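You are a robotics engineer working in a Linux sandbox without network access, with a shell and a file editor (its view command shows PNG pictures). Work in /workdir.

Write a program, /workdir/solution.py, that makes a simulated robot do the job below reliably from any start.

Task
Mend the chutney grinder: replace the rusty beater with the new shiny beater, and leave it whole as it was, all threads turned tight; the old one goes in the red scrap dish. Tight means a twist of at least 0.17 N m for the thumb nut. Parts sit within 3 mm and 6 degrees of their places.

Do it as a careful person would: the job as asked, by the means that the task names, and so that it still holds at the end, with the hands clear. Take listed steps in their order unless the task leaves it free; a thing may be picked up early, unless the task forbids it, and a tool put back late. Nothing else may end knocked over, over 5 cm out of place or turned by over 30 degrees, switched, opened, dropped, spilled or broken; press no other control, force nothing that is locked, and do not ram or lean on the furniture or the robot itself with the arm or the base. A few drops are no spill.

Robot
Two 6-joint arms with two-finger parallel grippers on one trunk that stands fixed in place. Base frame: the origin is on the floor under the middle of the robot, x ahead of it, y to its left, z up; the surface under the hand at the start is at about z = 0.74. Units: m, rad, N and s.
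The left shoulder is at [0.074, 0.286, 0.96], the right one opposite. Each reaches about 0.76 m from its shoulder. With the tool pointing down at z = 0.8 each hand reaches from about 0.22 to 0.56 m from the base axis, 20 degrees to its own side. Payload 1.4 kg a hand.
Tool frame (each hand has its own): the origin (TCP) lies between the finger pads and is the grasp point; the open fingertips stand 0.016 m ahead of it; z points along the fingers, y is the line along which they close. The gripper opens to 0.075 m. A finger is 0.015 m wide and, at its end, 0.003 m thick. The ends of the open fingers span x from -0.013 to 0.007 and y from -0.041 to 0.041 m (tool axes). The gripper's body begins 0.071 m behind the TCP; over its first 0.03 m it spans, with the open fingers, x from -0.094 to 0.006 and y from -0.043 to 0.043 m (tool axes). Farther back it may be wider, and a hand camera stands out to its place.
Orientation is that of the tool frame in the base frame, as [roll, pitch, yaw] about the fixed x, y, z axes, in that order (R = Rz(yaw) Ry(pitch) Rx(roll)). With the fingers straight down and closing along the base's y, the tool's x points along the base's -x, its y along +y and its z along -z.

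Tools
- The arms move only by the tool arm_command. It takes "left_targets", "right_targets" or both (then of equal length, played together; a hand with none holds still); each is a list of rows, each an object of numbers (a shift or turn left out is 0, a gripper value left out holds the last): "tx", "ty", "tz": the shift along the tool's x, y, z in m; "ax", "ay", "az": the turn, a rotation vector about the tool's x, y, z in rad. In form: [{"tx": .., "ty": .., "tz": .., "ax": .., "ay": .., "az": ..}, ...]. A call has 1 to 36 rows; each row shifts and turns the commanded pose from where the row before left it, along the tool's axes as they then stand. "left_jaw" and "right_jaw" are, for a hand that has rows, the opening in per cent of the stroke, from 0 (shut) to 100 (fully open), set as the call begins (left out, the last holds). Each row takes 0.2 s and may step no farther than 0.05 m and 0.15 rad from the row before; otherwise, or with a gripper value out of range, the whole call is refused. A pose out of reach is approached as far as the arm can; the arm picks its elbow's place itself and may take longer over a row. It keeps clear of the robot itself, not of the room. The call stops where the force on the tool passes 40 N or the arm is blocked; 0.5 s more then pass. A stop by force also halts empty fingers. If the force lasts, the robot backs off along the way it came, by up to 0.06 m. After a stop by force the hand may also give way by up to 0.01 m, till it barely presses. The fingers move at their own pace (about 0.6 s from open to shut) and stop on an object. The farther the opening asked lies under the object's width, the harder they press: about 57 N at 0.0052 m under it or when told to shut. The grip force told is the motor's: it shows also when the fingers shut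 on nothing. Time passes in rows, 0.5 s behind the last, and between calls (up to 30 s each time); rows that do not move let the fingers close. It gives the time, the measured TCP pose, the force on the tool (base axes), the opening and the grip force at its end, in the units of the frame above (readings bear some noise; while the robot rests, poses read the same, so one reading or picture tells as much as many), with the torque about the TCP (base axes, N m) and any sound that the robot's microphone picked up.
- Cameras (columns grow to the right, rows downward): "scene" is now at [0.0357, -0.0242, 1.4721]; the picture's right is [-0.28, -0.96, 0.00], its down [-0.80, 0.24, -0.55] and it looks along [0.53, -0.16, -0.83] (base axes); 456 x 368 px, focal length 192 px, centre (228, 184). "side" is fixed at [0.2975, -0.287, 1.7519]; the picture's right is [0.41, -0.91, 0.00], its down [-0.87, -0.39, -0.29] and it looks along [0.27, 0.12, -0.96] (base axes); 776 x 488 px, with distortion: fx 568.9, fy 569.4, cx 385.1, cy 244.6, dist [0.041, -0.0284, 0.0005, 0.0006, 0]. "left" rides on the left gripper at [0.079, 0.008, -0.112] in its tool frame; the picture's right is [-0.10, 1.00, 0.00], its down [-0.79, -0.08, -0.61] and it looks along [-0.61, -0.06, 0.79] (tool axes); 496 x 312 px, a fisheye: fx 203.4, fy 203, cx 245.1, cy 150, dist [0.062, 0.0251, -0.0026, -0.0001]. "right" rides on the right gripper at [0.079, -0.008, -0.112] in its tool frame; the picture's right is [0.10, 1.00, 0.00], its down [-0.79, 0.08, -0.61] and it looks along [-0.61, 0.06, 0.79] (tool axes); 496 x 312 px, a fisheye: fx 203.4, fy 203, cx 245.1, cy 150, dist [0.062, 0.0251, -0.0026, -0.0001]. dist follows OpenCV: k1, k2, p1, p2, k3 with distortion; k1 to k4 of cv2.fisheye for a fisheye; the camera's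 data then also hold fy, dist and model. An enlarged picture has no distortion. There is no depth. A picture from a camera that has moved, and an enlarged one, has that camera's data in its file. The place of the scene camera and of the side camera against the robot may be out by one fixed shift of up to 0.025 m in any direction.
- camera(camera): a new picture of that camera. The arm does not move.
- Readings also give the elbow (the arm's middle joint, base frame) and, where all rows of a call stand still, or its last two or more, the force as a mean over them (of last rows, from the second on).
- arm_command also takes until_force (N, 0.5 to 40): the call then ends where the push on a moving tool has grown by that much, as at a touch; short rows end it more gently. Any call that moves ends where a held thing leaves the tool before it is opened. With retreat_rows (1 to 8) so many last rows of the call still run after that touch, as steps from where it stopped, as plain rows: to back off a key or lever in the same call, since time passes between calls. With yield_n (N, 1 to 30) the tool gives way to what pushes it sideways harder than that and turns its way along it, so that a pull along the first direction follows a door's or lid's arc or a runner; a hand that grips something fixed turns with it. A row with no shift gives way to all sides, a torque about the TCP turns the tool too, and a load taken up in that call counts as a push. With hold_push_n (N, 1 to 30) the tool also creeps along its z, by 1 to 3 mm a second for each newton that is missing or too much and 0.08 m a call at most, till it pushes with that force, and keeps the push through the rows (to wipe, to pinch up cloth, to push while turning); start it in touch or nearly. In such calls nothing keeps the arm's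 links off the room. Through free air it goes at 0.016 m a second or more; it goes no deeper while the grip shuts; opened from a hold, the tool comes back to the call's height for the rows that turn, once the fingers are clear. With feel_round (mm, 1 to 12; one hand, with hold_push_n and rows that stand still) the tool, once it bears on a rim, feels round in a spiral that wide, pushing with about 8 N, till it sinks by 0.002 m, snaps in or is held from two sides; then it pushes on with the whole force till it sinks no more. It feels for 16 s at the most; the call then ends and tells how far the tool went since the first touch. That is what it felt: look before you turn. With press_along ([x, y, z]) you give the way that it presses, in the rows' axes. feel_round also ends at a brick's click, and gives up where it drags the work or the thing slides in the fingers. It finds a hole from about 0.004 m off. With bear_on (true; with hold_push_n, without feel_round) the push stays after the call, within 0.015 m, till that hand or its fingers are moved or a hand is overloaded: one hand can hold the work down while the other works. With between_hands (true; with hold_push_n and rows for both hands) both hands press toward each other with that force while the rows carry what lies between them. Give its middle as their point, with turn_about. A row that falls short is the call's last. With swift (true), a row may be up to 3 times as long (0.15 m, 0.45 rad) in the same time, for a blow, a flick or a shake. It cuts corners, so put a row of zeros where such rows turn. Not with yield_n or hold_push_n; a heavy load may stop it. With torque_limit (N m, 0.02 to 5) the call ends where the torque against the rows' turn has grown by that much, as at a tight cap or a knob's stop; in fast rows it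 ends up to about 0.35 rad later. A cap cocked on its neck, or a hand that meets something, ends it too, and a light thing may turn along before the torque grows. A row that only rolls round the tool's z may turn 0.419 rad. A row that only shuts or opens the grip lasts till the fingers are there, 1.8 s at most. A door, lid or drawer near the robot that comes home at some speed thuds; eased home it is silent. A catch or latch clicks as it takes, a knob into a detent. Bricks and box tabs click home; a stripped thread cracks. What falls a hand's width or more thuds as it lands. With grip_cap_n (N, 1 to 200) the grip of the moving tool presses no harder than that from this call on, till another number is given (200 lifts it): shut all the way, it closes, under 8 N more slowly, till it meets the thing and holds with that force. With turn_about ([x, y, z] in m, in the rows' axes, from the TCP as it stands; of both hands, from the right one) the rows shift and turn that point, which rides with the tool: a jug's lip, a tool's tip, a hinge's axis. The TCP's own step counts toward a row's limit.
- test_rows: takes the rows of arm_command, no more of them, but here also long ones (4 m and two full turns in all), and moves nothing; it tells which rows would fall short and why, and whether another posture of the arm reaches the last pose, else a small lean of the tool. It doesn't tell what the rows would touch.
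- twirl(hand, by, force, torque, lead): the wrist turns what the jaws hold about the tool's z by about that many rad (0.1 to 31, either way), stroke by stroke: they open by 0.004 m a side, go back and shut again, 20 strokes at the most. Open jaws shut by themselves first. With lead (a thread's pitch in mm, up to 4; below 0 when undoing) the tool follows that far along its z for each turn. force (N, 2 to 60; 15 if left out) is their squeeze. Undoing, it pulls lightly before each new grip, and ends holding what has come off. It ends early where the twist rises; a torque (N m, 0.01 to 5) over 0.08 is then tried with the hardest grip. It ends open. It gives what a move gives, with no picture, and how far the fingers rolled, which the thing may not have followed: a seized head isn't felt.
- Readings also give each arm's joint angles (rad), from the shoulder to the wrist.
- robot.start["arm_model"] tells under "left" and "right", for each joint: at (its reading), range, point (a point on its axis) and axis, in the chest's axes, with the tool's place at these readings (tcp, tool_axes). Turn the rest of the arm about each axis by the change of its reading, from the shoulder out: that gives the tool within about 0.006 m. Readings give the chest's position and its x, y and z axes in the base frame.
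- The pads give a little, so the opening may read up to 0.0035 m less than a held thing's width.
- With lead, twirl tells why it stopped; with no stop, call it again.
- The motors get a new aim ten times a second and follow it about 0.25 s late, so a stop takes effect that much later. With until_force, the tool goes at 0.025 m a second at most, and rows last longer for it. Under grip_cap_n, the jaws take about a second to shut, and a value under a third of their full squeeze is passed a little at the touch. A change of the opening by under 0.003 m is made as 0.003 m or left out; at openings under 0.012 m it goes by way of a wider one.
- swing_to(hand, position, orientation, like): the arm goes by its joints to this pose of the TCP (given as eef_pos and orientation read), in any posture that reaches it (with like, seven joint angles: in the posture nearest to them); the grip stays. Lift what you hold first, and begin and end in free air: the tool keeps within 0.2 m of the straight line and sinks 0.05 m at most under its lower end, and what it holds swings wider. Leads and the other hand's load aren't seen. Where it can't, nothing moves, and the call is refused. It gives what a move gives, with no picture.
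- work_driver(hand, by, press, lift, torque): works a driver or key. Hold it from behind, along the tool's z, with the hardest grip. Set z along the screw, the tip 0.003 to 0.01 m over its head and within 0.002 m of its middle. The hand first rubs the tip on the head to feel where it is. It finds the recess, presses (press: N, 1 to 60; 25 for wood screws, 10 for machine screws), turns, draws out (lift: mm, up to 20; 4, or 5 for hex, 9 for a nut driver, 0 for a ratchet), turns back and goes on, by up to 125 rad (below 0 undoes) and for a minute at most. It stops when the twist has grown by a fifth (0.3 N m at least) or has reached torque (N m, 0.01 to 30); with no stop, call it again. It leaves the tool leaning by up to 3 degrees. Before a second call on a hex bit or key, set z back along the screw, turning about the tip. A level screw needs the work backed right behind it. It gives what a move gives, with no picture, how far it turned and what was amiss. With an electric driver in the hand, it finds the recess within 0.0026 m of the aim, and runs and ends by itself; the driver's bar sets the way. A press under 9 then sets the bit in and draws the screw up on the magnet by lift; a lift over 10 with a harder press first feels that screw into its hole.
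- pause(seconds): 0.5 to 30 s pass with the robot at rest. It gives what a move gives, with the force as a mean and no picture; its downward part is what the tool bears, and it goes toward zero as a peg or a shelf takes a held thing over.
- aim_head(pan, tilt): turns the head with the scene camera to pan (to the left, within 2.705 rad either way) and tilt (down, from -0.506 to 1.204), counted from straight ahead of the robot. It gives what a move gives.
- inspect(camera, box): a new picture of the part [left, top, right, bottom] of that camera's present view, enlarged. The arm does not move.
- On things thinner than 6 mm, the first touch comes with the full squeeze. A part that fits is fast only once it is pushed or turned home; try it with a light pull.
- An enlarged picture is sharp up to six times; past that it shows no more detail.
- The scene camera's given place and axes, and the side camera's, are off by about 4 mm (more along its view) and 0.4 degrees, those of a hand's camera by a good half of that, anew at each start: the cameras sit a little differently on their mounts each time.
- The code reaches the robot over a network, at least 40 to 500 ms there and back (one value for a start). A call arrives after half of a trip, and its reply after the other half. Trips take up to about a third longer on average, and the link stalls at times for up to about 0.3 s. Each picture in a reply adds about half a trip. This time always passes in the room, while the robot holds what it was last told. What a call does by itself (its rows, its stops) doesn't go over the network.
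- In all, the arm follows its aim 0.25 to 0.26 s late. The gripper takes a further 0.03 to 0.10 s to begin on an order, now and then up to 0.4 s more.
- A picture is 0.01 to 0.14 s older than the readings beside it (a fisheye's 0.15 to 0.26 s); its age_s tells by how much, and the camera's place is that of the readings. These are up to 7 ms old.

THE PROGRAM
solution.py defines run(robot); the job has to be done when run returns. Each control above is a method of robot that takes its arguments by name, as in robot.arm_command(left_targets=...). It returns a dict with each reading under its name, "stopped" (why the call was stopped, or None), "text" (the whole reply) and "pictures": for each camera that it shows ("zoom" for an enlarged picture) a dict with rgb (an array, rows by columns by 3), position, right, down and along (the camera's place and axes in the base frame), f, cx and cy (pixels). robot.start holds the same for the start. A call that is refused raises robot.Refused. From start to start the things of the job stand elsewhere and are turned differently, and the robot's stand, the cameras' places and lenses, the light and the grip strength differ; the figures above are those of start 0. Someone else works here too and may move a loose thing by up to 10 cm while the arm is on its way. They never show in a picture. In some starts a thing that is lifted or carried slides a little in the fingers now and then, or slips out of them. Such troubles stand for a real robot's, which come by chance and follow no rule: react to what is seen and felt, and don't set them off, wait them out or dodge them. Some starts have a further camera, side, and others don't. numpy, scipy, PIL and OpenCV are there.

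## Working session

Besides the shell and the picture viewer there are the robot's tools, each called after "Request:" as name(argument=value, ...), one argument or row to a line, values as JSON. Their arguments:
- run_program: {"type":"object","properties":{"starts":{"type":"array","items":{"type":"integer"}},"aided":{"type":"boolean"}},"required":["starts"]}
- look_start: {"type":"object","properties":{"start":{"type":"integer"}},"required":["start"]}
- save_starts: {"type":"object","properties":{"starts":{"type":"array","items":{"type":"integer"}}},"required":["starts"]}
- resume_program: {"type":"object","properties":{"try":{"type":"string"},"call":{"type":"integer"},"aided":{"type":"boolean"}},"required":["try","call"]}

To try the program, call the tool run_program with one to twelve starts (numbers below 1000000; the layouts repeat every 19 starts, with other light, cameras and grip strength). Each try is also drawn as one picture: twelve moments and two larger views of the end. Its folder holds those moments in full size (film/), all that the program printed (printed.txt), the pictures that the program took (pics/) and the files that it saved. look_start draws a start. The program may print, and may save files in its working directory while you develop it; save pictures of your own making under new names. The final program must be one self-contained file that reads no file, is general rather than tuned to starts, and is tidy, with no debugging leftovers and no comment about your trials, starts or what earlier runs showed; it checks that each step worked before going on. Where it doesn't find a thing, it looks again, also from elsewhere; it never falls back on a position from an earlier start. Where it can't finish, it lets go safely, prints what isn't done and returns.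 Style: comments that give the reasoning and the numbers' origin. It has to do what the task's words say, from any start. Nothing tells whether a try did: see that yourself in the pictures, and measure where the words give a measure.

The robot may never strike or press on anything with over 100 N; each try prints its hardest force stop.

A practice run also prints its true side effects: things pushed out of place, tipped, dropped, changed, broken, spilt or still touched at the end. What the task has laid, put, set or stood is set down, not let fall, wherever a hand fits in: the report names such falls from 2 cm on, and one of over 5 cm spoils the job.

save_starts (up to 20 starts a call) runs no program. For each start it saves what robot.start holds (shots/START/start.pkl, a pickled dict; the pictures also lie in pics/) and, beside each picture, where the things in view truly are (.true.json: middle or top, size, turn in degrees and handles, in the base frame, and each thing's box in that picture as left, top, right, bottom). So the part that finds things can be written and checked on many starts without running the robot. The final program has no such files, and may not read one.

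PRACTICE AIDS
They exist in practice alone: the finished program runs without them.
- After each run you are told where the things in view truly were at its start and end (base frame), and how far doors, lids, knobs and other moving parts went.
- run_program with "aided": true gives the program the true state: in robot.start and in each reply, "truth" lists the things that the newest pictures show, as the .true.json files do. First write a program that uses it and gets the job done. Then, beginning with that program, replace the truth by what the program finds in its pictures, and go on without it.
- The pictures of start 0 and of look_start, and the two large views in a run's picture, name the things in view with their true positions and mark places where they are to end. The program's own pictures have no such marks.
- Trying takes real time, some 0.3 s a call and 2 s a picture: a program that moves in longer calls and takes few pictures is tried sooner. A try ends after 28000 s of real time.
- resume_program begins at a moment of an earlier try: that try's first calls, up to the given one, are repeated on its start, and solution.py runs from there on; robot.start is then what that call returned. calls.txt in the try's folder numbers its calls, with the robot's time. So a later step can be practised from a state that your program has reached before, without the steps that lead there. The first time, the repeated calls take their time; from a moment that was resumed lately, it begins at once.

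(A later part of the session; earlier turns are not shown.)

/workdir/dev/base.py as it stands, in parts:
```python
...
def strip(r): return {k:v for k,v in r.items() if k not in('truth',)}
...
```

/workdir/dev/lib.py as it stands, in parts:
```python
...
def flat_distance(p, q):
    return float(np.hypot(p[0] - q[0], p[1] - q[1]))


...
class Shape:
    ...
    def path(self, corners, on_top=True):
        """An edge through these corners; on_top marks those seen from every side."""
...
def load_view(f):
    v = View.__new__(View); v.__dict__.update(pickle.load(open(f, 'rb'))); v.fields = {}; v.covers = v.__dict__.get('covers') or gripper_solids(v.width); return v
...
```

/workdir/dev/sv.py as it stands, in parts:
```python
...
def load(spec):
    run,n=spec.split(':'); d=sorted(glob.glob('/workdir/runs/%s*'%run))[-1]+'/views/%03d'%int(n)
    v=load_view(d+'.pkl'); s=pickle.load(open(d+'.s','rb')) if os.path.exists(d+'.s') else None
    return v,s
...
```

Request:
run_program(
  starts=[0,1,2,3,4,5,6,7,8,9,10,11],
  aided=true,
)

```text
start 0: the program ran to its end; ended at 530 s after 243 calls; force stops 0; side effects: chutney jar is still touched; beater rusty was dropped, not set down; picture: runs/052_start0/film.png
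truly, at the start (base frame, m): chutney jar middle [0.44, -0.092, 0.795], turned -46.0 degrees; shiny beater middle [0.64, -0.272, 0.749], turned -55.0 degrees; sealing collar middle [0.423, -0.076, 0.813], turned -46.0 degrees; thumb nut middle [0.423, -0.076, 0.827], turned -46.0 degrees; chutney jar lid middle [0.435, -0.088, 0.864], turned -46.0 degrees; rusty beater middle [0.423, -0.076, 0.799], turned -46.0 degrees; scrap dish top [0.666, -0.438, 0.744], turned 180.0 degrees; filter lid middle [0.373, 0.162, 0.753], turned -90.0 degrees; brass tray middle [0.448, -0.433, 0.748], turned -90.0 degrees; filter pot middle [0.473, 0.157, 0.775], turned -90.0 degrees; pressing disc middle [0.378, 0.262, 0.769], turned -90.0 degrees; pierced cup middle [0.473, 0.262, 0.773], turned -90.0 degrees
truly, at the end (base frame, m): chutney jar middle [0.402, -0.066, 0.795], turned 133.0 degrees; shiny beater middle [0.64, -0.272, 0.749], turned -55.0 degrees; sealing collar middle [0.456, -0.332, 0.749], turned 130.0 degrees; thumb nut middle [0.451, -0.082, 0.798], turned -60.0 degrees; chutney jar lid middle [0.432, -0.454, 0.764], turned 156.0 degrees; rusty beater middle [0.409, -0.069, 0.797], turned -92.0 degrees; scrap dish top [0.666, -0.438, 0.744], turned 180.0 degrees; filter lid middle [0.373, 0.162, 0.753], turned -90.0 degrees; filter pot middle [0.473, 0.157, 0.775], turned -90.0 degrees; pressing disc middle [0.378, 0.262, 0.769], turned -90.0 degrees; pierced cup middle [0.473, 0.262, 0.773], turned -90.0 degrees; brass tray middle [0.448, -0.433, 0.748], turned -90.0 degrees; napkin middle [0.682, 0.213, 0.758], its own corners [[0.601, 0.254, 0.741], [0.656, 0.16, 0.741], [0.808, 0.176, 0.741], [0.658, 0.264, 0.747]], 20% lying open; leaflet middle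 [0.833, -0.182, 0.889], turned -93.0 degrees
truly, parts that move: red gift box right inner wall turns from 90 (shut) to 0 (open) degrees: 0 at the start, 0 to 0 on the way, 0 at the end; red gift box right front ear turns from 90 (shut) to 0 (open) degrees: -0 at the start, -0 to -0 on the way, -0 at the end; red gift box right wall top turns from 90 (shut) to 0 (open) degrees: 0 at the start, 0 to 0 on the way, 0 at the end; red gift box right outer wall turns from 90 (shut) to 0 (open) degrees: -0 at the start, -0 to -0 on the way, -0 at the end; red gift box right back ear turns from 90 (shut) to 0 (open) degrees: 0 at the start, 0 to 0 on the way, 0 at the end; red gift box front wall turns from 90 (shut) to 0 (open) degrees: 0 at the start, 0 to 0 on the way, 0 at the end
end

start 1: the program ran to its end; ended at 563 s after 270 calls; force stops 0; side effects: chutney jar is still touched; beater rusty was dropped, not set down; picture: runs/052_start1/film.png
truly, at the start (base frame, m): chutney jar middle [0.365, -0.115, 0.795], turned -127.0 degrees; shiny beater middle [0.643, -0.143, 0.749], turned 112.0 degrees; sealing collar middle [0.379, -0.097, 0.813], turned -127.0 degrees; thumb nut middle [0.379, -0.097, 0.827], turned -127.0 degrees; chutney jar lid middle [0.369, -0.11, 0.864], turned -127.0 degrees; rusty beater middle [0.379, -0.097, 0.799], turned -127.0 degrees; scrap dish top [0.798, -0.351, 0.744], turned -158.0 degrees; filter lid middle [0.373, 0.212, 0.753], turned -90.0 degrees; brass tray middle [0.448, -0.383, 0.748], turned -90.0 degrees; filter pot middle [0.473, 0.207, 0.775], turned -90.0 degrees; pressing disc middle [0.378, 0.312, 0.769], turned -90.0 degrees; pierced cup middle [0.473, 0.312, 0.773], turned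 -90.0 degrees
truly, at the end (base frame, m): chutney jar middle [0.402, -0.077, 0.796], turned 134.0 degrees; shiny beater middle [0.643, -0.143, 0.749], turned 112.0 degrees; sealing collar middle [0.451, -0.304, 0.749], turned 104.0 degrees; thumb nut middle [0.402, -0.12, 0.795], turned 45.0 degrees; chutney jar lid middle [0.433, -0.408, 0.764], turned 164.0 degrees; rusty beater middle [0.398, -0.079, 0.801], turned -1.0 degrees; scrap dish top [0.798, -0.351, 0.744], turned -158.0 degrees; filter lid middle [0.373, 0.212, 0.753], turned -90.0 degrees; filter pot middle [0.473, 0.207, 0.775], turned -90.0 degrees; brass tray middle [0.448, -0.383, 0.748], turned -90.0 degrees; pressing disc middle [0.378, 0.312, 0.769], turned -90.0 degrees; pierced cup middle [0.473, 0.312, 0.773], turned -90.0 degrees; leaflet middle [0.811, -0.04, 0.889], turned -91.0 degrees; napkin middle [0.682, 0.263, 0.758], its own corners [[0.601, 0.304, 0.741], [0.656, 0.21, 0.741], [0.808, 0.226, 0.741], [0.658, 0.314, 0.747]], 20% lying open
truly, parts that move: red gift box right inner wall turns from 90 (shut) to 0 (open) degrees: 0 at the start, 0 to 0 on the way, 0 at the end; red gift box right wall top turns from 90 (shut) to 0 (open) degrees: 0 at the start, 0 to 0 on the way, 0 at the end; red gift box right front ear turns from 90 (shut) to 0 (open) degrees: -0 at the start, -0 to -0 on the way, -0 at the end; red gift box right outer wall turns from 90 (shut) to 0 (open) degrees: -0 at the start, -0 to -0 on the way, -0 at the end
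end

start 2: the program ran to its end; ended at 539 s after 289 calls; force stops 0; side effects: chutney jar is still touched; picture: runs/052_start2/film.png
truly, at the start (base frame, m): chutney jar middle [0.485, 0.068, 0.795], turned -97.0 degrees; shiny beater middle [0.628, 0.016, 0.749], turned -153.0 degrees; thumb nut middle [0.488, 0.091, 0.827], turned -97.0 degrees; chutney jar lid middle [0.486, 0.074, 0.864], turned -97.0 degrees; rusty beater middle [0.488, 0.091, 0.799], turned -97.0 degrees; scrap dish top [0.772, -0.342, 0.744], turned -100.0 degrees; filter lid middle [0.423, 0.262, 0.753], turned -90.0 degrees; filter pot middle [0.523, 0.257, 0.775], turned -90.0 degrees; pressing disc middle [0.428, 0.362, 0.769], turned -90.0 degrees; pierced cup middle [0.523, 0.362, 0.773], turned -90.0 degrees; brass tray middle [0.498, -0.333, 0.748], turned -90.0 degrees
truly, at the end (base frame, m): chutney jar middle [0.447, -0.067, 0.796], turned 139.0 degrees; shiny beater middle [0.628, 0.016, 0.749], turned -153.0 degrees; sealing collar middle [0.497, -0.085, 0.791], turned -74.0 degrees; thumb nut middle [0.433, -0.253, 0.753], turned 157.0 degrees; chutney jar lid middle [0.485, -0.355, 0.764], turned 172.0 degrees; rusty beater middle [0.465, -0.083, 0.799], turned 138.0 degrees; scrap dish top [0.772, -0.342, 0.744], turned -100.0 degrees; filter lid middle [0.423, 0.262, 0.753], turned -90.0 degrees; brass tray middle [0.498, -0.333, 0.748], turned -90.0 degrees; filter pot middle [0.523, 0.257, 0.775], turned -90.0 degrees; pressing disc middle [0.428, 0.362, 0.769], turned -90.0 degrees; pierced cup middle [0.523, 0.362, 0.773], turned -90.0 degrees; leaflet middle [0.858, 0.025, 0.889], turned -100.0 degrees; red scrap dish middle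 [0.772, -0.342, 0.751], turned -100.0 degrees
truly, parts that move: red gift box right inner wall turns from 90 (shut) to 0 (open) degrees: 0 at the start, 0 to 0 on the way, 0 at the end; red gift box right wall top turns from 90 (shut) to 0 (open) degrees: 0 at the start, 0 to 0 on the way, 0 at the end; red gift box right outer wall turns from 90 (shut) to 0 (open) degrees: -0 at the start, -0 to -0 on the way, -0 at the end; red gift box right front ear turns from 90 (shut) to 0 (open) degrees: -0 at the start, -0 to -0 on the way, -0 at the end
end

start 3: the program ran to its end; ended at 588 s after 280 calls; force stops 0; side effects: chutney jar is still touched; picture: runs/052_start3/film.png
truly, at the start (base frame, m): chutney jar middle [0.502, 0.072, 0.795], turned -72.0 degrees; shiny beater middle [0.59, -0.095, 0.749], turned -92.0 degrees; thumb nut middle [0.495, 0.094, 0.827], turned -72.0 degrees; chutney jar lid middle [0.5, 0.078, 0.864], turned -72.0 degrees; rusty beater middle [0.495, 0.094, 0.799], turned -72.0 degrees; scrap dish top [0.733, -0.332, 0.744], turned 17.0 degrees; pressing disc middle [0.378, 0.362, 0.769], turned -90.0 degrees; pierced cup middle [0.473, 0.362, 0.773], turned -90.0 degrees; red gift box right front ear middle [0.354, 0.655, 0.741], turned to -0.0 degrees (shut 90.0, open 0.0); red gift box right inner wall middle [0.443, 0.568, 0.741], turned to 0.0 degrees (shut 90.0, open 0.0); brass tray middle [0.448, -0.333, 0.748], turned -90.0 degrees; filter lid middle [0.373, 0.262, 0.753], turned -90.0 degrees; red gift box right wall top middle [0.443, 0.605, 0.741], turned to 0.0 degrees (shut 90.0, open 0.0); red gift box right outer wall middle [0.443, 0.642, 0.741], turned to -0.0 degrees (shut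 90.0, open 0.0); filter pot middle [0.473, 0.257, 0.775], turned -90.0 degrees; red gift box front wall middle [0.353, 0.765, 0.741], turned to 0.0 degrees (shut 90.0, open 0.0)
truly, at the end (base frame, m): chutney jar middle [0.396, -0.075, 0.796], turned 133.0 degrees; shiny beater middle [0.59, -0.095, 0.749], turned -92.0 degrees; sealing collar middle [0.453, -0.24, 0.749], turned 131.0 degrees; thumb nut middle [0.425, -0.11, 0.796], turned -155.0 degrees; chutney jar lid middle [0.431, -0.358, 0.764], turned 170.0 degrees; rusty beater middle [0.411, -0.126, 0.815], turned 175.0 degrees; scrap dish top [0.733, -0.332, 0.744], turned 17.0 degrees; filter lid middle [0.373, 0.262, 0.753], turned -90.0 degrees; brass tray middle [0.448, -0.333, 0.748], turned -90.0 degrees; filter pot middle [0.473, 0.257, 0.775], turned -90.0 degrees; pressing disc middle [0.378, 0.362, 0.769], turned -90.0 degrees; pierced cup middle [0.473, 0.362, 0.773], turned -90.0 degrees; leaflet middle [0.82, 0.023, 0.889], turned -95.0 degrees; red scrap dish middle [0.733, -0.332, 0.751], turned 17.0 degrees
truly, parts that move: red gift box right front ear turns from 90 (shut) to 0 (open) degrees: -0 at the start, -0 to -0 on the way, -0 at the end; red gift box right inner wall turns from 90 (shut) to 0 (open) degrees: 0 at the start, 0 to 0 on the way, 0 at the end; red gift box right wall top turns from 90 (shut) to 0 (open) degrees: 0 at the start, 0 to 0 on the way, 0 at the end; red gift box right outer wall turns from 90 (shut) to 0 (open) degrees: -0 at the start, -0 to -0 on the way, -0 at the end; red gift box front wall turns from 90 (shut) to 0 (open) degrees: 0 at the start, 0 to 0 on the way, 0 at the end
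end

start 4: the program ran to its end; ended at 526 s after 264 calls; force stops 0; side effects: chutney jar is still touched; picture: runs/052_start4/film.png
truly, at the start (base frame, m): chutney jar middle [0.486, 0.043, 0.795], turned -110.0 degrees; shiny beater middle [0.602, -0.151, 0.749], turned 86.0 degrees; thumb nut middle [0.494, 0.064, 0.827], turned -110.0 degrees; chutney jar lid middle [0.488, 0.048, 0.864], turned -110.0 degrees; rusty beater middle [0.494, 0.064, 0.799], turned -110.0 degrees; scrap dish top [0.714, -0.282, 0.744], turned 40.0 degrees; pressing disc middle [0.328, 0.362, 0.769], turned -90.0 degrees; pierced cup middle [0.423, 0.362, 0.773], turned -90.0 degrees; red gift box right inner wall middle [0.393, 0.568, 0.741], turned to 0.0 degrees (shut 90.0, open 0.0); filter lid middle [0.323, 0.262, 0.753], turned -90.0 degrees; red gift box right wall top middle [0.393, 0.605, 0.741], turned to 0.0 degrees (shut 90.0, open 0.0); red gift box right front ear middle [0.304, 0.655, 0.741], turned to -0.0 degrees (shut 90.0, open 0.0); brass tray middle [0.398, -0.333, 0.748], turned -90.0 degrees; filter pot middle [0.423, 0.257, 0.775], turned -90.0 degrees; red gift box right outer wall middle [0.393, 0.642, 0.741], turned to -0.0 degrees (shut 90.0, open 0.0); red gift box right back ear middle [0.482, 0.655, 0.741], turned to 0.0 degrees (shut 90.0, open 0.0)
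truly, at the end (base frame, m): chutney jar middle [0.394, -0.072, 0.796], turned 134.0 degrees; shiny beater middle [0.602, -0.151, 0.749], turned 86.0 degrees; sealing collar middle [0.357, -0.239, 0.749], turned 146.0 degrees; thumb nut middle [0.395, -0.073, 0.795], turned -180.0 degrees; chutney jar lid middle [0.382, -0.358, 0.764], turned 169.0 degrees; rusty beater middle [0.427, -0.094, 0.797], turned 21.0 degrees; scrap dish top [0.714, -0.282, 0.744], turned 40.0 degrees; filter lid middle [0.323, 0.262, 0.753], turned -90.0 degrees; brass tray middle [0.398, -0.333, 0.748], turned -90.0 degrees; filter pot middle [0.423, 0.257, 0.775], turned -90.0 degrees; leaflet middle [0.776, 0.035, 0.889], turned -91.0 degrees; red scrap dish middle [0.714, -0.282, 0.751], turned 40.0 degrees; pressing disc middle [0.328, 0.362, 0.769], turned -90.0 degrees; pierced cup middle [0.423, 0.362, 0.773], turned -90.0 degrees; napkin middle [0.632, 0.313, 0.758], its own corners [[0.551, 0.354, 0.741], [0.606, 0.26, 0.741], [0.758, 0.276, 0.741], [0.608, 0.364, 0.747]], 20% lying open
truly, parts that move: red gift box right inner wall turns from 90 (shut) to 0 (open) degrees: 0 at the start, 0 to 0 on the way, 0 at the end; red gift box right wall top turns from 90 (shut) to 0 (open) degrees: 0 at the start, 0 to 0 on the way, 0 at the end; red gift box right front ear turns from 90 (shut) to 0 (open) degrees: -0 at the start, -0 to -0 on the way, -0 at the end; red gift box right outer wall turns from 90 (shut) to 0 (open) degrees: -0 at the start, -0 to -0 on the way, -0 at the end; red gift box right back ear turns from 90 (shut) to 0 (open) degrees: 0 at the start, 0 to 0 on the way, 0 at the end
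end

start 5: the program ran to its end; ended at 474 s after 248 calls; force stops 0; side effects: chutney jar is still touched; picture: runs/052_start5/film.png
truly, at the start (base frame, m): chutney jar middle [0.395, -0.019, 0.795], turned -72.0 degrees; shiny beater middle [0.578, -0.137, 0.749], turned -78.0 degrees; sealing collar middle [0.388, 0.003, 0.813], turned -72.0 degrees; thumb nut middle [0.388, 0.003, 0.827], turned -72.0 degrees; chutney jar lid middle [0.393, -0.013, 0.864], turned -72.0 degrees; rusty beater middle [0.388, 0.003, 0.799], turned -72.0 degrees; scrap dish top [0.612, -0.295, 0.744], turned -92.0 degrees; brass tray middle [0.398, -0.333, 0.748], turned -90.0 degrees; filter lid middle [0.323, 0.262, 0.753], turned -90.0 degrees; filter pot middle [0.423, 0.257, 0.775], turned -90.0 degrees; pressing disc middle [0.328, 0.362, 0.769], turned -90.0 degrees; pierced cup middle [0.423, 0.362, 0.773], turned -90.0 degrees; red scrap dish middle [0.612, -0.295, 0.751], turned -92.0 degrees
truly, at the end (base frame, m): chutney jar middle [0.4, -0.062, 0.796], turned 135.0 degrees; shiny beater middle [0.578, -0.137, 0.749], turned -78.0 degrees; sealing collar middle [0.38, -0.072, 0.796], turned -101.0 degrees; thumb nut middle [0.333, -0.26, 0.753], turned 172.0 degrees; chutney jar lid middle [0.38, -0.358, 0.764], turned 167.0 degrees; rusty beater middle [0.43, -0.076, 0.799], turned 135.0 degrees; scrap dish top [0.612, -0.295, 0.744], turned -92.0 degrees; filter lid middle [0.323, 0.262, 0.753], turned -90.0 degrees; filter pot middle [0.423, 0.257, 0.775], turned -90.0 degrees; brass tray middle [0.398, -0.333, 0.748], turned -90.0 degrees; red scrap dish middle [0.612, -0.295, 0.751], turned -92.0 degrees; leaflet middle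 [0.757, 0.009, 0.889], turned -80.0 degrees; pressing disc middle [0.328, 0.362, 0.769], turned -90.0 degrees; pierced cup middle [0.423, 0.362, 0.773], turned -90.0 degrees; napkin middle [0.632, 0.313, 0.758], its own corners [[0.551, 0.354, 0.741], [0.606, 0.26, 0.741], [0.758, 0.276, 0.741], [0.608, 0.364, 0.747]], 20% lying open
truly, parts that move: red gift box right inner wall turns from 90 (shut) to 0 (open) degrees: 0 at the start, 0 to 0 on the way, 0 at the end; red gift box right wall top turns from 90 (shut) to 0 (open) degrees: 0 at the start, 0 to 0 on the way, 0 at the end; red gift box right front ear turns from 90 (shut) to 0 (open) degrees: -0 at the start, -0 to -0 on the way, -0 at the end; red gift box right outer wall turns from 90 (shut) to 0 (open) degrees: -0 at the start, -0 to -0 on the way, -0 at the end
end

start 6: the program ran to its end; ended at 493 s after 248 calls; force stops 0; side effects: chutney jar is still touched; beater rusty was dropped, not set down; picture: runs/052_start6/film.png
truly, at the start (base frame, m): chutney jar middle [0.409, -0.047, 0.795], turned -72.0 degrees; shiny beater middle [0.629, -0.151, 0.749], turned -149.0 degrees; thumb nut middle [0.402, -0.025, 0.827], turned -72.0 degrees; chutney jar lid middle [0.407, -0.041, 0.864], turned -72.0 degrees; rusty beater middle [0.402, -0.025, 0.799], turned -72.0 degrees; scrap dish top [0.712, -0.321, 0.744], turned 12.0 degrees; pressing disc middle [0.378, 0.362, 0.769], turned -90.0 degrees; pierced cup middle [0.473, 0.362, 0.773], turned -90.0 degrees; filter lid middle [0.373, 0.262, 0.753], turned -90.0 degrees; red gift box right inner wall middle [0.443, 0.568, 0.741], turned to 0.0 degrees (shut 90.0, open 0.0); filter pot middle [0.473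, 0.257, 0.775], turned -90.0 degrees; red gift box right wall top middle [0.443, 0.605, 0.741], turned to 0.0 degrees (shut 90.0, open 0.0); red gift box right front ear middle [0.354, 0.655, 0.741], turned to -0.0 degrees (shut 90.0, open 0.0); brass tray middle [0.448, -0.333, 0.748], turned -90.0 degrees; red gift box right outer wall middle [0.443, 0.642, 0.741], turned to -0.0 degrees (shut 90.0, open 0.0); red gift box right back ear middle [0.532, 0.655, 0.741], turned to 0.0 degrees (shut 90.0, open 0.0)
truly, at the end (base frame, m): chutney jar middle [0.401, -0.067, 0.795], turned 135.0 degrees; shiny beater middle [0.629, -0.151, 0.749], turned -149.0 degrees; sealing collar middle [0.386, -0.086, 0.791], turned -174.0 degrees; thumb nut middle [0.371, -0.341, 0.764], turned 179.0 degrees; chutney jar lid middle [0.433, -0.357, 0.764], turned 171.0 degrees; rusty beater middle [0.418, -0.083, 0.799], turned 135.0 degrees; scrap dish top [0.712, -0.321, 0.744], turned 12.0 degrees; filter lid middle [0.373, 0.262, 0.753], turned -90.0 degrees; filter pot middle [0.473, 0.257, 0.775], turned -90.0 degrees; brass tray middle [0.448, -0.333, 0.748], turned -90.0 degrees; pressing disc middle [0.378, 0.362, 0.769], turned -90.0 degrees; pierced cup middle [0.473, 0.362, 0.773], turned -90.0 degrees; leaflet middle [0.817, 0.013, 0.889], turned -82.0 degrees; red scrap dish middle [0.712, -0.321, 0.751], turned 12.0 degrees
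truly, parts that move: red gift box right inner wall turns from 90 (shut) to 0 (open) degrees: 0 at the start, 0 to 0 on the way, 0 at the end; red gift box right wall top turns from 90 (shut) to 0 (open) degrees: 0 at the start, 0 to 0 on the way, 0 at the end; red gift box right front ear turns from 90 (shut) to 0 (open) degrees: -0 at the start, -0 to -0 on the way, -0 at the end; red gift box right outer wall turns from 90 (shut) to 0 (open) degrees: -0 at the start, -0 to -0 on the way, -0 at the end; red gift box right back ear turns from 90 (shut) to 0 (open) degrees: 0 at the start, 0 to 0 on the way, 0 at the end
end

start 7: the program ran to its end; ended at 549 s after 246 calls; force stops 0; side effects: chutney jar is still touched; beater rusty was dropped, not set down; picture: runs/052_start7/film.png
truly, at the start (base frame, m): chutney jar middle [0.436, 0.049, 0.795], turned -81.0 degrees; shiny beater middle [0.624, -0.203, 0.749], turned 135.0 degrees; sealing collar middle [0.433, 0.072, 0.813], turned -81.0 degrees; thumb nut middle [0.433, 0.072, 0.827], turned -81.0 degrees; chutney jar lid middle [0.435, 0.055, 0.864], turned -81.0 degrees; rusty beater middle [0.433, 0.072, 0.799], turned -81.0 degrees; scrap dish top [0.683, -0.388, 0.744], turned -86.0 degrees; pressing disc middle [0.328, 0.362, 0.769], turned -90.0 degrees; pierced cup middle [0.423, 0.362, 0.773], turned -90.0 degrees; red gift box right inner wall middle [0.393, 0.568, 0.741], turned to 0.0 degrees (shut 90.0, open 0.0); filter lid middle [0.323, 0.262, 0.753], turned -90.0 degrees; red gift box right wall top middle [0.393, 0.605, 0.741], turned to 0.0 degrees (shut 90.0, open 0.0); red gift box right front ear middle [0.304, 0.655, 0.741], turned to -0.0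 degrees (shut 90.0, open 0.0); filter pot middle [0.423, 0.257, 0.775], turned -90.0 degrees; brass tray middle [0.398, -0.333, 0.748], turned -90.0 degrees; red gift box right outer wall middle [0.393, 0.642, 0.741], turned to -0.0 degrees (shut 90.0, open 0.0)
truly, at the end (base frame, m): chutney jar middle [0.402, -0.076, 0.795], turned 136.0 degrees; shiny beater middle [0.624, -0.203, 0.749], turned 135.0 degrees; sealing collar middle [0.374, -0.261, 0.749], turned -140.0 degrees; thumb nut middle [0.447, -0.096, 0.795], turned -58.0 degrees; chutney jar lid middle [0.381, -0.358, 0.764], turned 170.0 degrees; rusty beater middle [0.416, -0.109, 0.809], turned 157.0 degrees; scrap dish top [0.683, -0.388, 0.744], turned -86.0 degrees; brass tray middle [0.398, -0.333, 0.748], turned -90.0 degrees; filter lid middle [0.323, 0.262, 0.753], turned -90.0 degrees; filter pot middle [0.423, 0.257, 0.775], turned -90.0 degrees; leaflet middle [0.789, 0.035, 0.889], turned -92.0 degrees; pressing disc middle [0.328, 0.362, 0.769], turned -90.0 degrees; pierced cup middle [0.423, 0.362, 0.773], turned -90.0 degrees; red scrap dish middle [0.683, -0.388, 0.751], turned -86.0 degrees; napkin middle [0.632, 0.313, 0.758], its own corners [[0.551, 0.354, 0.741], [0.606, 0.26, 0.741], [0.758, 0.276, 0.741], [0.608, 0.364, 0.747]], 20% lying open
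truly, parts that move: red gift box right inner wall turns from 90 (shut) to 0 (open) degrees: 0 at the start, 0 to 0 on the way, 0 at the end; red gift box right wall top turns from 90 (shut) to 0 (open) degrees: 0 at the start, 0 to 0 on the way, 0 at the end; red gift box right front ear turns from 90 (shut) to 0 (open) degrees: -0 at the start, -0 to -0 on the way, -0 at the end; red gift box right outer wall turns from 90 (shut) to 0 (open) degrees: -0 at the start, -0 to -0 on the way, -0 at the end
end

start 8: the program ran to its end; ended at 523 s after 243 calls; force stops 0; side effects: chutney jar is still touched; beater rusty was dropped, not set down; picture: runs/052_start8/film.png
truly, at the start (base frame, m): chutney jar middle [0.377, -0.038, 0.795], turned -83.0 degrees; shiny beater middle [0.583, -0.154, 0.749], turned -32.0 degrees; sealing collar middle [0.374, -0.015, 0.813], turned -83.0 degrees; thumb nut middle [0.374, -0.015, 0.827], turned -83.0 degrees; chutney jar lid middle [0.376, -0.032, 0.864], turned -83.0 degrees; rusty beater middle [0.374, -0.015, 0.799], turned -83.0 degrees; scrap dish top [0.643, -0.34, 0.744], turned 139.0 degrees; brass tray middle [0.398, -0.333, 0.748], turned -90.0 degrees; filter lid middle [0.323, 0.262, 0.753], turned -90.0 degrees; filter pot middle [0.423, 0.257, 0.775], turned -90.0 degrees; pressing disc middle [0.328, 0.362, 0.769], turned -90.0 degrees; pierced cup middle [0.423, 0.362, 0.773], turned -90.0 degrees; red scrap dish middle [0.643, -0.34, 0.751], turned 139.0 degrees
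truly, at the end (base frame, m): chutney jar middle [0.402, -0.077, 0.795], turned 135.0 degrees; shiny beater middle [0.583, -0.154, 0.749], turned -32.0 degrees; sealing collar middle [0.466, -0.29, 0.754], turned -164.0 degrees; thumb nut middle [0.447, -0.082, 0.795], turned -60.0 degrees; chutney jar lid middle [0.381, -0.358, 0.764], turned 170.0 degrees; rusty beater middle [0.418, -0.093, 0.799], turned 144.0 degrees; scrap dish top [0.643, -0.34, 0.744], turned 139.0 degrees; brass tray middle [0.398, -0.333, 0.748], turned -90.0 degrees; filter lid middle [0.323, 0.262, 0.753], turned -90.0 degrees; filter pot middle [0.423, 0.257, 0.775], turned -90.0 degrees; leaflet middle [0.764, -0.018, 0.889], turned -83.0 degrees; red scrap dish middle [0.643, -0.34, 0.751], turned 139.0 degrees; pressing disc middle [0.328, 0.362, 0.769], turned -90.0 degrees; pierced cup middle [0.423, 0.362, 0.773], turned -90.0 degrees; napkin middle [0.632, 0.313, 0.758], its own corners [[0.551, 0.354, 0.741], [0.606, 0.26, 0.741], [0.758, 0.276, 0.741], [0.608, 0.364, 0.747]], 20% lying open
truly, parts that move: red gift box right inner wall turns from 90 (shut) to 0 (open) degrees: 0 at the start, 0 to 0 on the way, 0 at the end; red gift box right wall top turns from 90 (shut) to 0 (open) degrees: 0 at the start, 0 to 0 on the way, 0 at the end; red gift box right front ear turns from 90 (shut) to 0 (open) degrees: -0 at the start, -0 to -0 on the way, -0 at the end
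end

start 9: the program ran to its end; ended at 505 s after 245 calls; force stops 0; side effects: chutney jar is still touched; picture: runs/052_start9/film.png
truly, at the start (base frame, m): chutney jar middle [0.411, -0.027, 0.795], turned -22.0 degrees; shiny beater middle [0.643, -0.168, 0.749], turned 109.0 degrees; thumb nut middle [0.39, -0.018, 0.827], turned -22.0 degrees; chutney jar lid middle [0.406, -0.025, 0.864], turned -22.0 degrees; rusty beater middle [0.39, -0.018, 0.799], turned -22.0 degrees; scrap dish top [0.746, -0.33, 0.744], turned -19.0 degrees; pressing disc middle [0.378, 0.362, 0.769], turned -90.0 degrees; pierced cup middle [0.473, 0.362, 0.773], turned -90.0 degrees; filter lid middle [0.373, 0.262, 0.753], turned -90.0 degrees; red gift box right inner wall middle [0.443, 0.568, 0.741], turned to 0.0 degrees (shut 90.0, open 0.0); filter pot middle [0.473, 0.257, 0.775], turned -90.0 degrees; red gift box right front ear middle [0.354, 0.655, 0.741], turned to -0.0 degrees (shut 90.0, open 0.0); red gift box right wall top middle [0.443, 0.605, 0.741], turned to 0.0 degrees (shut 90.0, open 0.0); brass tray middle [0.448, -0.333, 0.748], turned -90.0 degrees; red gift box right outer wall middle [0.443, 0.642, 0.741], turned to -0.0 degrees (shut 90.0, open 0.0); red gift box right back ear middle [0.532, 0.655, 0.741], turned to 0.0 degrees (shut 90.0, open 0.0)
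truly, at the end (base frame, m): chutney jar middle [0.403, -0.075, 0.796], turned 133.0 degrees; shiny beater middle [0.643, -0.168, 0.749], turned 109.0 degrees; sealing collar middle [0.45, -0.087, 0.791], turned -164.0 degrees; thumb nut middle [0.358, -0.268, 0.753], turned 172.0 degrees; chutney jar lid middle [0.411, -0.302, 0.764], turned 172.0 degrees; rusty beater middle [0.4, -0.097, 0.798], turned 40.0 degrees; scrap dish top [0.746, -0.33, 0.744], turned -19.0 degrees; brass tray middle [0.448, -0.333, 0.748], turned -90.0 degrees; filter lid middle [0.373, 0.262, 0.753], turned -90.0 degrees; filter pot middle [0.473, 0.257, 0.775], turned -90.0 degrees; leaflet middle [0.795, 0.025, 0.889], turned -97.0 degrees; pressing disc middle [0.378, 0.362, 0.769], turned -90.0 degrees; pierced cup middle [0.473, 0.362, 0.773], turned -90.0 degrees; red scrap dish middle [0.746, -0.33, 0.751], turned -19.0 degrees
truly, parts that move: red gift box right inner wall turns from 90 (shut) to 0 (open) degrees: 0 at the start, 0 to 0 on the way, 0 at the end; red gift box right front ear turns from 90 (shut) to 0 (open) degrees: -0 at the start, -0 to -0 on the way, -0 at the end; red gift box right wall top turns from 90 (shut) to 0 (open) degrees: 0 at the start, 0 to 0 on the way, 0 at the end; red gift box right outer wall turns from 90 (shut) to 0 (open) degrees: -0 at the start, -0 to -0 on the way, -0 at the end; red gift box right back ear turns from 90 (shut) to 0 (open) degrees: 0 at the start, 0 to 0 on the way, 0 at the end
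end

start 10: the program ran to its end; ended at 490 s after 247 calls; force stops 0; side effects: chutney jar is still touched; beater rusty was dropped, not set down; picture: runs/052_start10/film.png
truly, at the start (base frame, m): chutney jar middle [0.413, 0.067, 0.795], turned -123.0 degrees; shiny beater middle [0.646, -0.256, 0.749], turned -96.0 degrees; sealing collar middle [0.425, 0.086, 0.813], turned -123.0 degrees; thumb nut middle [0.425, 0.086, 0.827], turned -123.0 degrees; chutney jar lid middle [0.416, 0.072, 0.864], turned -123.0 degrees; rusty beater middle [0.425, 0.086, 0.799], turned -123.0 degrees; scrap dish top [0.684, -0.372, 0.744], turned -79.0 degrees; filter lid middle [0.323, 0.262, 0.753], turned -90.0 degrees; filter pot middle [0.423, 0.257, 0.775], turned -90.0 degrees; brass tray middle [0.398, -0.333, 0.748], turned -90.0 degrees; pressing disc middle [0.328, 0.362, 0.769], turned -90.0 degrees; pierced cup middle [0.423, 0.362, 0.773], turned -90.0 degrees; napkin middle [0.632, 0.313, 0.758], its own corners [[0.551, 0.354, 0.741], [0.606, 0.26, 0.741], [0.758, 0.276, 0.741], [0.608, 0.364, 0.747]], 20% lying open
truly, at the end (base frame, m): chutney jar middle [0.4, -0.074, 0.795], turned 135.0 degrees; shiny beater middle [0.646, -0.256, 0.749], turned -96.0 degrees; sealing collar middle [0.404, -0.058, 0.796], turned 127.0 degrees; thumb nut middle [0.356, -0.233, 0.753], turned 177.0 degrees; chutney jar lid middle [0.381, -0.359, 0.764], turned 171.0 degrees; rusty beater middle [0.413, -0.077, 0.799], turned 155.0 degrees; scrap dish top [0.684, -0.372, 0.744], turned -79.0 degrees; filter lid middle [0.323, 0.262, 0.753], turned -90.0 degrees; brass tray middle [0.398, -0.333, 0.748], turned -90.0 degrees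; filter pot middle [0.423, 0.257, 0.775], turned -90.0 degrees; leaflet middle [0.735, 0.024, 0.889], turned -75.0 degrees; pressing disc middle [0.328, 0.362, 0.769], turned -90.0 degrees; pierced cup middle [0.423, 0.362, 0.773], turned -90.0 degrees; red scrap dish middle [0.684, -0.372, 0.751], turned -79.0 degrees; napkin middle [0.632, 0.313, 0.758], its own corners [[0.551, 0.354, 0.741], [0.606, 0.26, 0.741], [0.758, 0.276, 0.741], [0.608, 0.364, 0.747]], 20% lying open
truly, parts that move: red gift box right inner wall turns from 90 (shut) to 0 (open) degrees: 0 at the start, 0 to 0 on the way, 0 at the end; red gift box right wall top turns from 90 (shut) to 0 (open) degrees: 0 at the start, 0 to 0 on the way, 0 at the end; red gift box right front ear turns from 90 (shut) to 0 (open) degrees: -0 at the start, -0 to -0 on the way, -0 at the end
end

start 11: the program ran to its end; ended at 513 s after 266 calls; force stops 0; side effects: chutney jar is still touched; picture: runs/052_start11/film.png
truly, at the start (base frame, m): chutney jar middle [0.506, 0.057, 0.795], turned -54.0 degrees; shiny beater middle [0.732, -0.286, 0.749], turned 52.0 degrees; thumb nut middle [0.492, 0.076, 0.827], turned -54.0 degrees; chutney jar lid middle [0.502, 0.062, 0.864], turned -54.0 degrees; rusty beater middle [0.492, 0.076, 0.799], turned -54.0 degrees; scrap dish top [0.6, -0.393, 0.744], turned -96.0 degrees; filter lid middle [0.323, 0.262, 0.753], turned -90.0 degrees; filter pot middle [0.423, 0.257, 0.775], turned -90.0 degrees; brass tray middle [0.398, -0.333, 0.748], turned -90.0 degrees; pressing disc middle [0.328, 0.362, 0.769], turned -90.0 degrees; pierced cup middle [0.423, 0.362, 0.773], turned -90.0 degrees; leaflet middle [0.714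, 0.01, 0.889], turned -89.0 degrees
truly, at the end (base frame, m): chutney jar middle [0.396, -0.072, 0.796], turned 135.0 degrees; shiny beater middle [0.732, -0.286, 0.749], turned 52.0 degrees; sealing collar middle [0.39, -0.264, 0.749], turned -63.0 degrees; thumb nut middle [0.416, -0.116, 0.795], turned 158.0 degrees; chutney jar lid middle [0.381, -0.357, 0.764], turned 170.0 degrees; rusty beater middle [0.419, -0.106, 0.815], turned 150.0 degrees; scrap dish top [0.6, -0.393, 0.744], turned -96.0 degrees; filter lid middle [0.323, 0.262, 0.753], turned -90.0 degrees; brass tray middle [0.398, -0.333, 0.748], turned -90.0 degrees; filter pot middle [0.423, 0.257, 0.775], turned -90.0 degrees; leaflet middle [0.714, 0.01, 0.889], turned -89.0 degrees; pressing disc middle [0.328, 0.362, 0.769], turned -90.0 degrees; red scrap dish middle [0.6, -0.393, 0.751], turned -96.0 degrees; pierced cup middle [0.423, 0.362, 0.773], turned -90.0 degrees; napkin middle [0.632, 0.313, 0.758], its own corners [[0.551, 0.354, 0.741], [0.606, 0.26, 0.741], [0.758, 0.276, 0.741], [0.608, 0.364, 0.747]], 20% lying open
truly, parts that move: red gift box right inner wall turns from 90 (shut) to 0 (open) degrees: 0 at the start, 0 to 0 on the way, 0 at the end; red gift box right wall top turns from 90 (shut) to 0 (open) degrees: 0 at the start, 0 to 0 on the way, 0 at the end; red gift box right front ear turns from 90 (shut) to 0 (open) degrees: -0 at the start, -0 to -0 on the way, -0 at the end
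end
```

```bash
cd /workdir; grep -h "ERROR" runs/052_*/out.txt | wc -l; cat > dev/drops.py <<'E'
import sys; sys.path.insert(0,'/workdir/dev')
import glob,pickle,re,os
import numpy as np
import lib
def cases(run='052'):
    out=[]
    for d in sorted(glob.glob('/workdir/runs/%s_start*'%run),key=lambda s:int(s.split('start')[-1])):
        cur=None
        for l in open(d+'/out.txt'):
            if l.startswith('DROP'): cur=dict(run=d.split('/')[-1],nums=[],drop=l.strip()); out.append(cur)
            m=re.match(r'SHOT (.*) (True|False) (\d+)',l)
            if m:
                n=int(m.group(3)); cur['nums'].append(n); D=pickle.load(open(d+'/views/%03d.d'%n,'rb'))
                t=D.pop('true'); cur.setdefault('targets',[]).append(D['target']); cur.update(D)
                if t: cur['true']=t
    return out
def views(c): return [lib.load_view('/workdir/runs/%s/views/%03d.pkl'%(c['run'],n)) for n in c['nums']]
if __name__=='__main__':
    for i,c in enumerate(cases(*sys.argv[1:])):
        t=c.get('true') or {}
        print(i,c['run'],c['name'],'IN' if c['inside'] else 'out',c['nums'],t.get('centre'),'tilt',t.get('tilt'),'r=%.0f'%(1000*lib.flat_distance(t['centre'],c['stud'])) if t and c['inside'] else '')
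E
python3 dev/drops.py
```

```text
0
0 052_start0 thumb nut IN [36, 37, 38, 39] [0.451, -0.081, 0.799] tilt 149 r=36
1 052_start0 collar out [41, 42, 43, 44] [0.456, -0.332, 0.749] tilt 0 
2 052_start0 rusty beater IN [46, 47, 48, 49] [0.409, -0.069, 0.797] tilt 166 r=20
3 052_start1 thumb nut IN [36, 37, 38, 39] [0.416, -0.095, 0.834] tilt 0 r=4
4 052_start1 thumb nut IN [41, 42, 43, 44] [0.401, -0.119, 0.795] tilt 180 r=29
5 052_start1 collar out [46, 47, 48, 49] [0.451, -0.304, 0.749] tilt 0 
6 052_start1 rusty beater IN [52, 53, 54, 55] [0.398, -0.079, 0.801] tilt 143 r=19
7 052_start2 thumb nut out [38, 39, 40, 41] [0.433, -0.253, 0.753] tilt 0 
8 052_start2 collar IN [43, 44, 45, 46] [0.464, -0.083, 0.813] tilt 0 r=5
9 052_start2 collar IN [48, 49, 50, 51] [0.497, -0.086, 0.791] tilt 0 r=36
10 052_start2 rusty beater IN [53, 54, 55, 56] [0.465, -0.083, 0.799] tilt 0 r=4
11 052_start3 thumb nut IN [40, 41, 42, 43] [0.443, -0.11, 0.802] tilt 168 r=40
12 052_start3 collar out [45, 46, 47, 48] [0.453, -0.24, 0.749] tilt 0 
13 052_start3 rusty beater IN [50, 51, 52, 53] [0.411, -0.126, 0.815] tilt 107 r=41
14 052_start4 thumb nut IN [38, 39, 40, 41] [0.387, -0.062, 0.802] tilt 161 r=36
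15 052_start4 collar out [43, 44, 45, 46] [0.357, -0.239, 0.749] tilt 0 
16 052_start4 rusty beater IN [48, 49, 50, 51] [0.427, -0.094, 0.797] tilt 167 r=17
17 052_start5 thumb nut out [36, 37, 38, 39] [0.333, -0.26, 0.753] tilt 0 
18 052_start5 collar IN [41, 42, 43, 44] [0.38, -0.072, 0.796] tilt 90 r=39
19 052_start5 rusty beater IN [46, 47, 48, 49] [0.43, -0.076, 0.799] tilt 11 r=19
20 052_start6 thumb nut out [36, 37, 38, 39] [0.371, -0.341, 0.764] tilt 180 
21 052_start6 collar IN [41, 42, 43, 44] [0.386, -0.086, 0.791] tilt 0 r=28
22 052_start6 rusty beater IN [46, 47, 48, 49] [0.418, -0.083, 0.799] tilt 0 r=4
23 052_start7 thumb nut IN [36, 37, 38, 39] [0.447, -0.096, 0.795] tilt 180 r=33
24 052_start7 collar out [41, 42, 43, 44] [0.374, -0.261, 0.749] tilt 180 
25 052_start7 rusty beater IN [46, 47, 48, 49] [0.416, -0.109, 0.809] tilt 48 r=24
26 052_start8 thumb nut IN [36, 37, 38, 39] [0.447, -0.082, 0.795] tilt 180 r=33
27 052_start8 collar out [41, 42, 43, 44] [0.466, -0.29, 0.754] tilt 90 
28 052_start8 rusty beater IN [46, 47, 48, 49] [0.418, -0.093, 0.799] tilt 0 r=5
29 052_start9 thumb nut out [36, 37, 38, 39] [0.358, -0.268, 0.753] tilt 0 
30 052_start9 collar IN [41, 42, 43, 44] [0.416, -0.111, 0.796] tilt 90 r=26
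31 052_start9 rusty beater IN [46, 47, 48, 49] [0.4, -0.097, 0.798] tilt 157 r=20
32 052_start10 thumb nut out [36, 37, 38, 39] [0.356, -0.233, 0.753] tilt 0 
33 052_start10 collar IN [41, 42, 43, 44] [0.401, -0.058, 0.796] tilt 90 r=30
34 052_start10 rusty beater IN [46, 47, 48, 49] [0.413, -0.077, 0.799] tilt 11 r=7
35 052_start11 thumb nut IN [38, 39, 40, 41] [0.417, -0.118, 0.795] tilt 180 r=31
36 052_start11 collar out [43, 44, 45, 46] [0.39, -0.264, 0.749] tilt 180 
37 052_start11 rusty beater IN [48, 49, 50, 51] [0.419, -0.106, 0.815] tilt 62 r=19
```

```bash
cd /workdir; cat > dev/dsheet.py <<'E'
import sys; sys.path.insert(0,'/workdir/dev')
from drops import *
from PIL import Image, ImageDraw
C=cases(); ids=[int(a) for a in sys.argv[2:]]; which=[int(a) for a in sys.argv[1].split(',')]
S=200; n=len(ids)*len(which); cols=6; W=Image.new('RGB',(S*cols,S*((n+cols-1)//cols))); k=0
for i in ids:
    V=views(C[i])
    for j in which:
        im=Image.fromarray(np.clip(V[j].rgb*1.3,0,255).astype('uint8')).resize((S,S),Image.LANCZOS); ImageDraw.Draw(im).text((3,3),'%d.%d'%(i,j),fill=(0,255,0)); W.paste(im,(S*(k%cols),S*(k//cols))); k+=1
W.save('/tmp/m.png')
E
python3 dev/dsheet.py 0,1,2 0 4 9 11 14 18 21 30 2 13 25 31
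```

```text
(no output)
```

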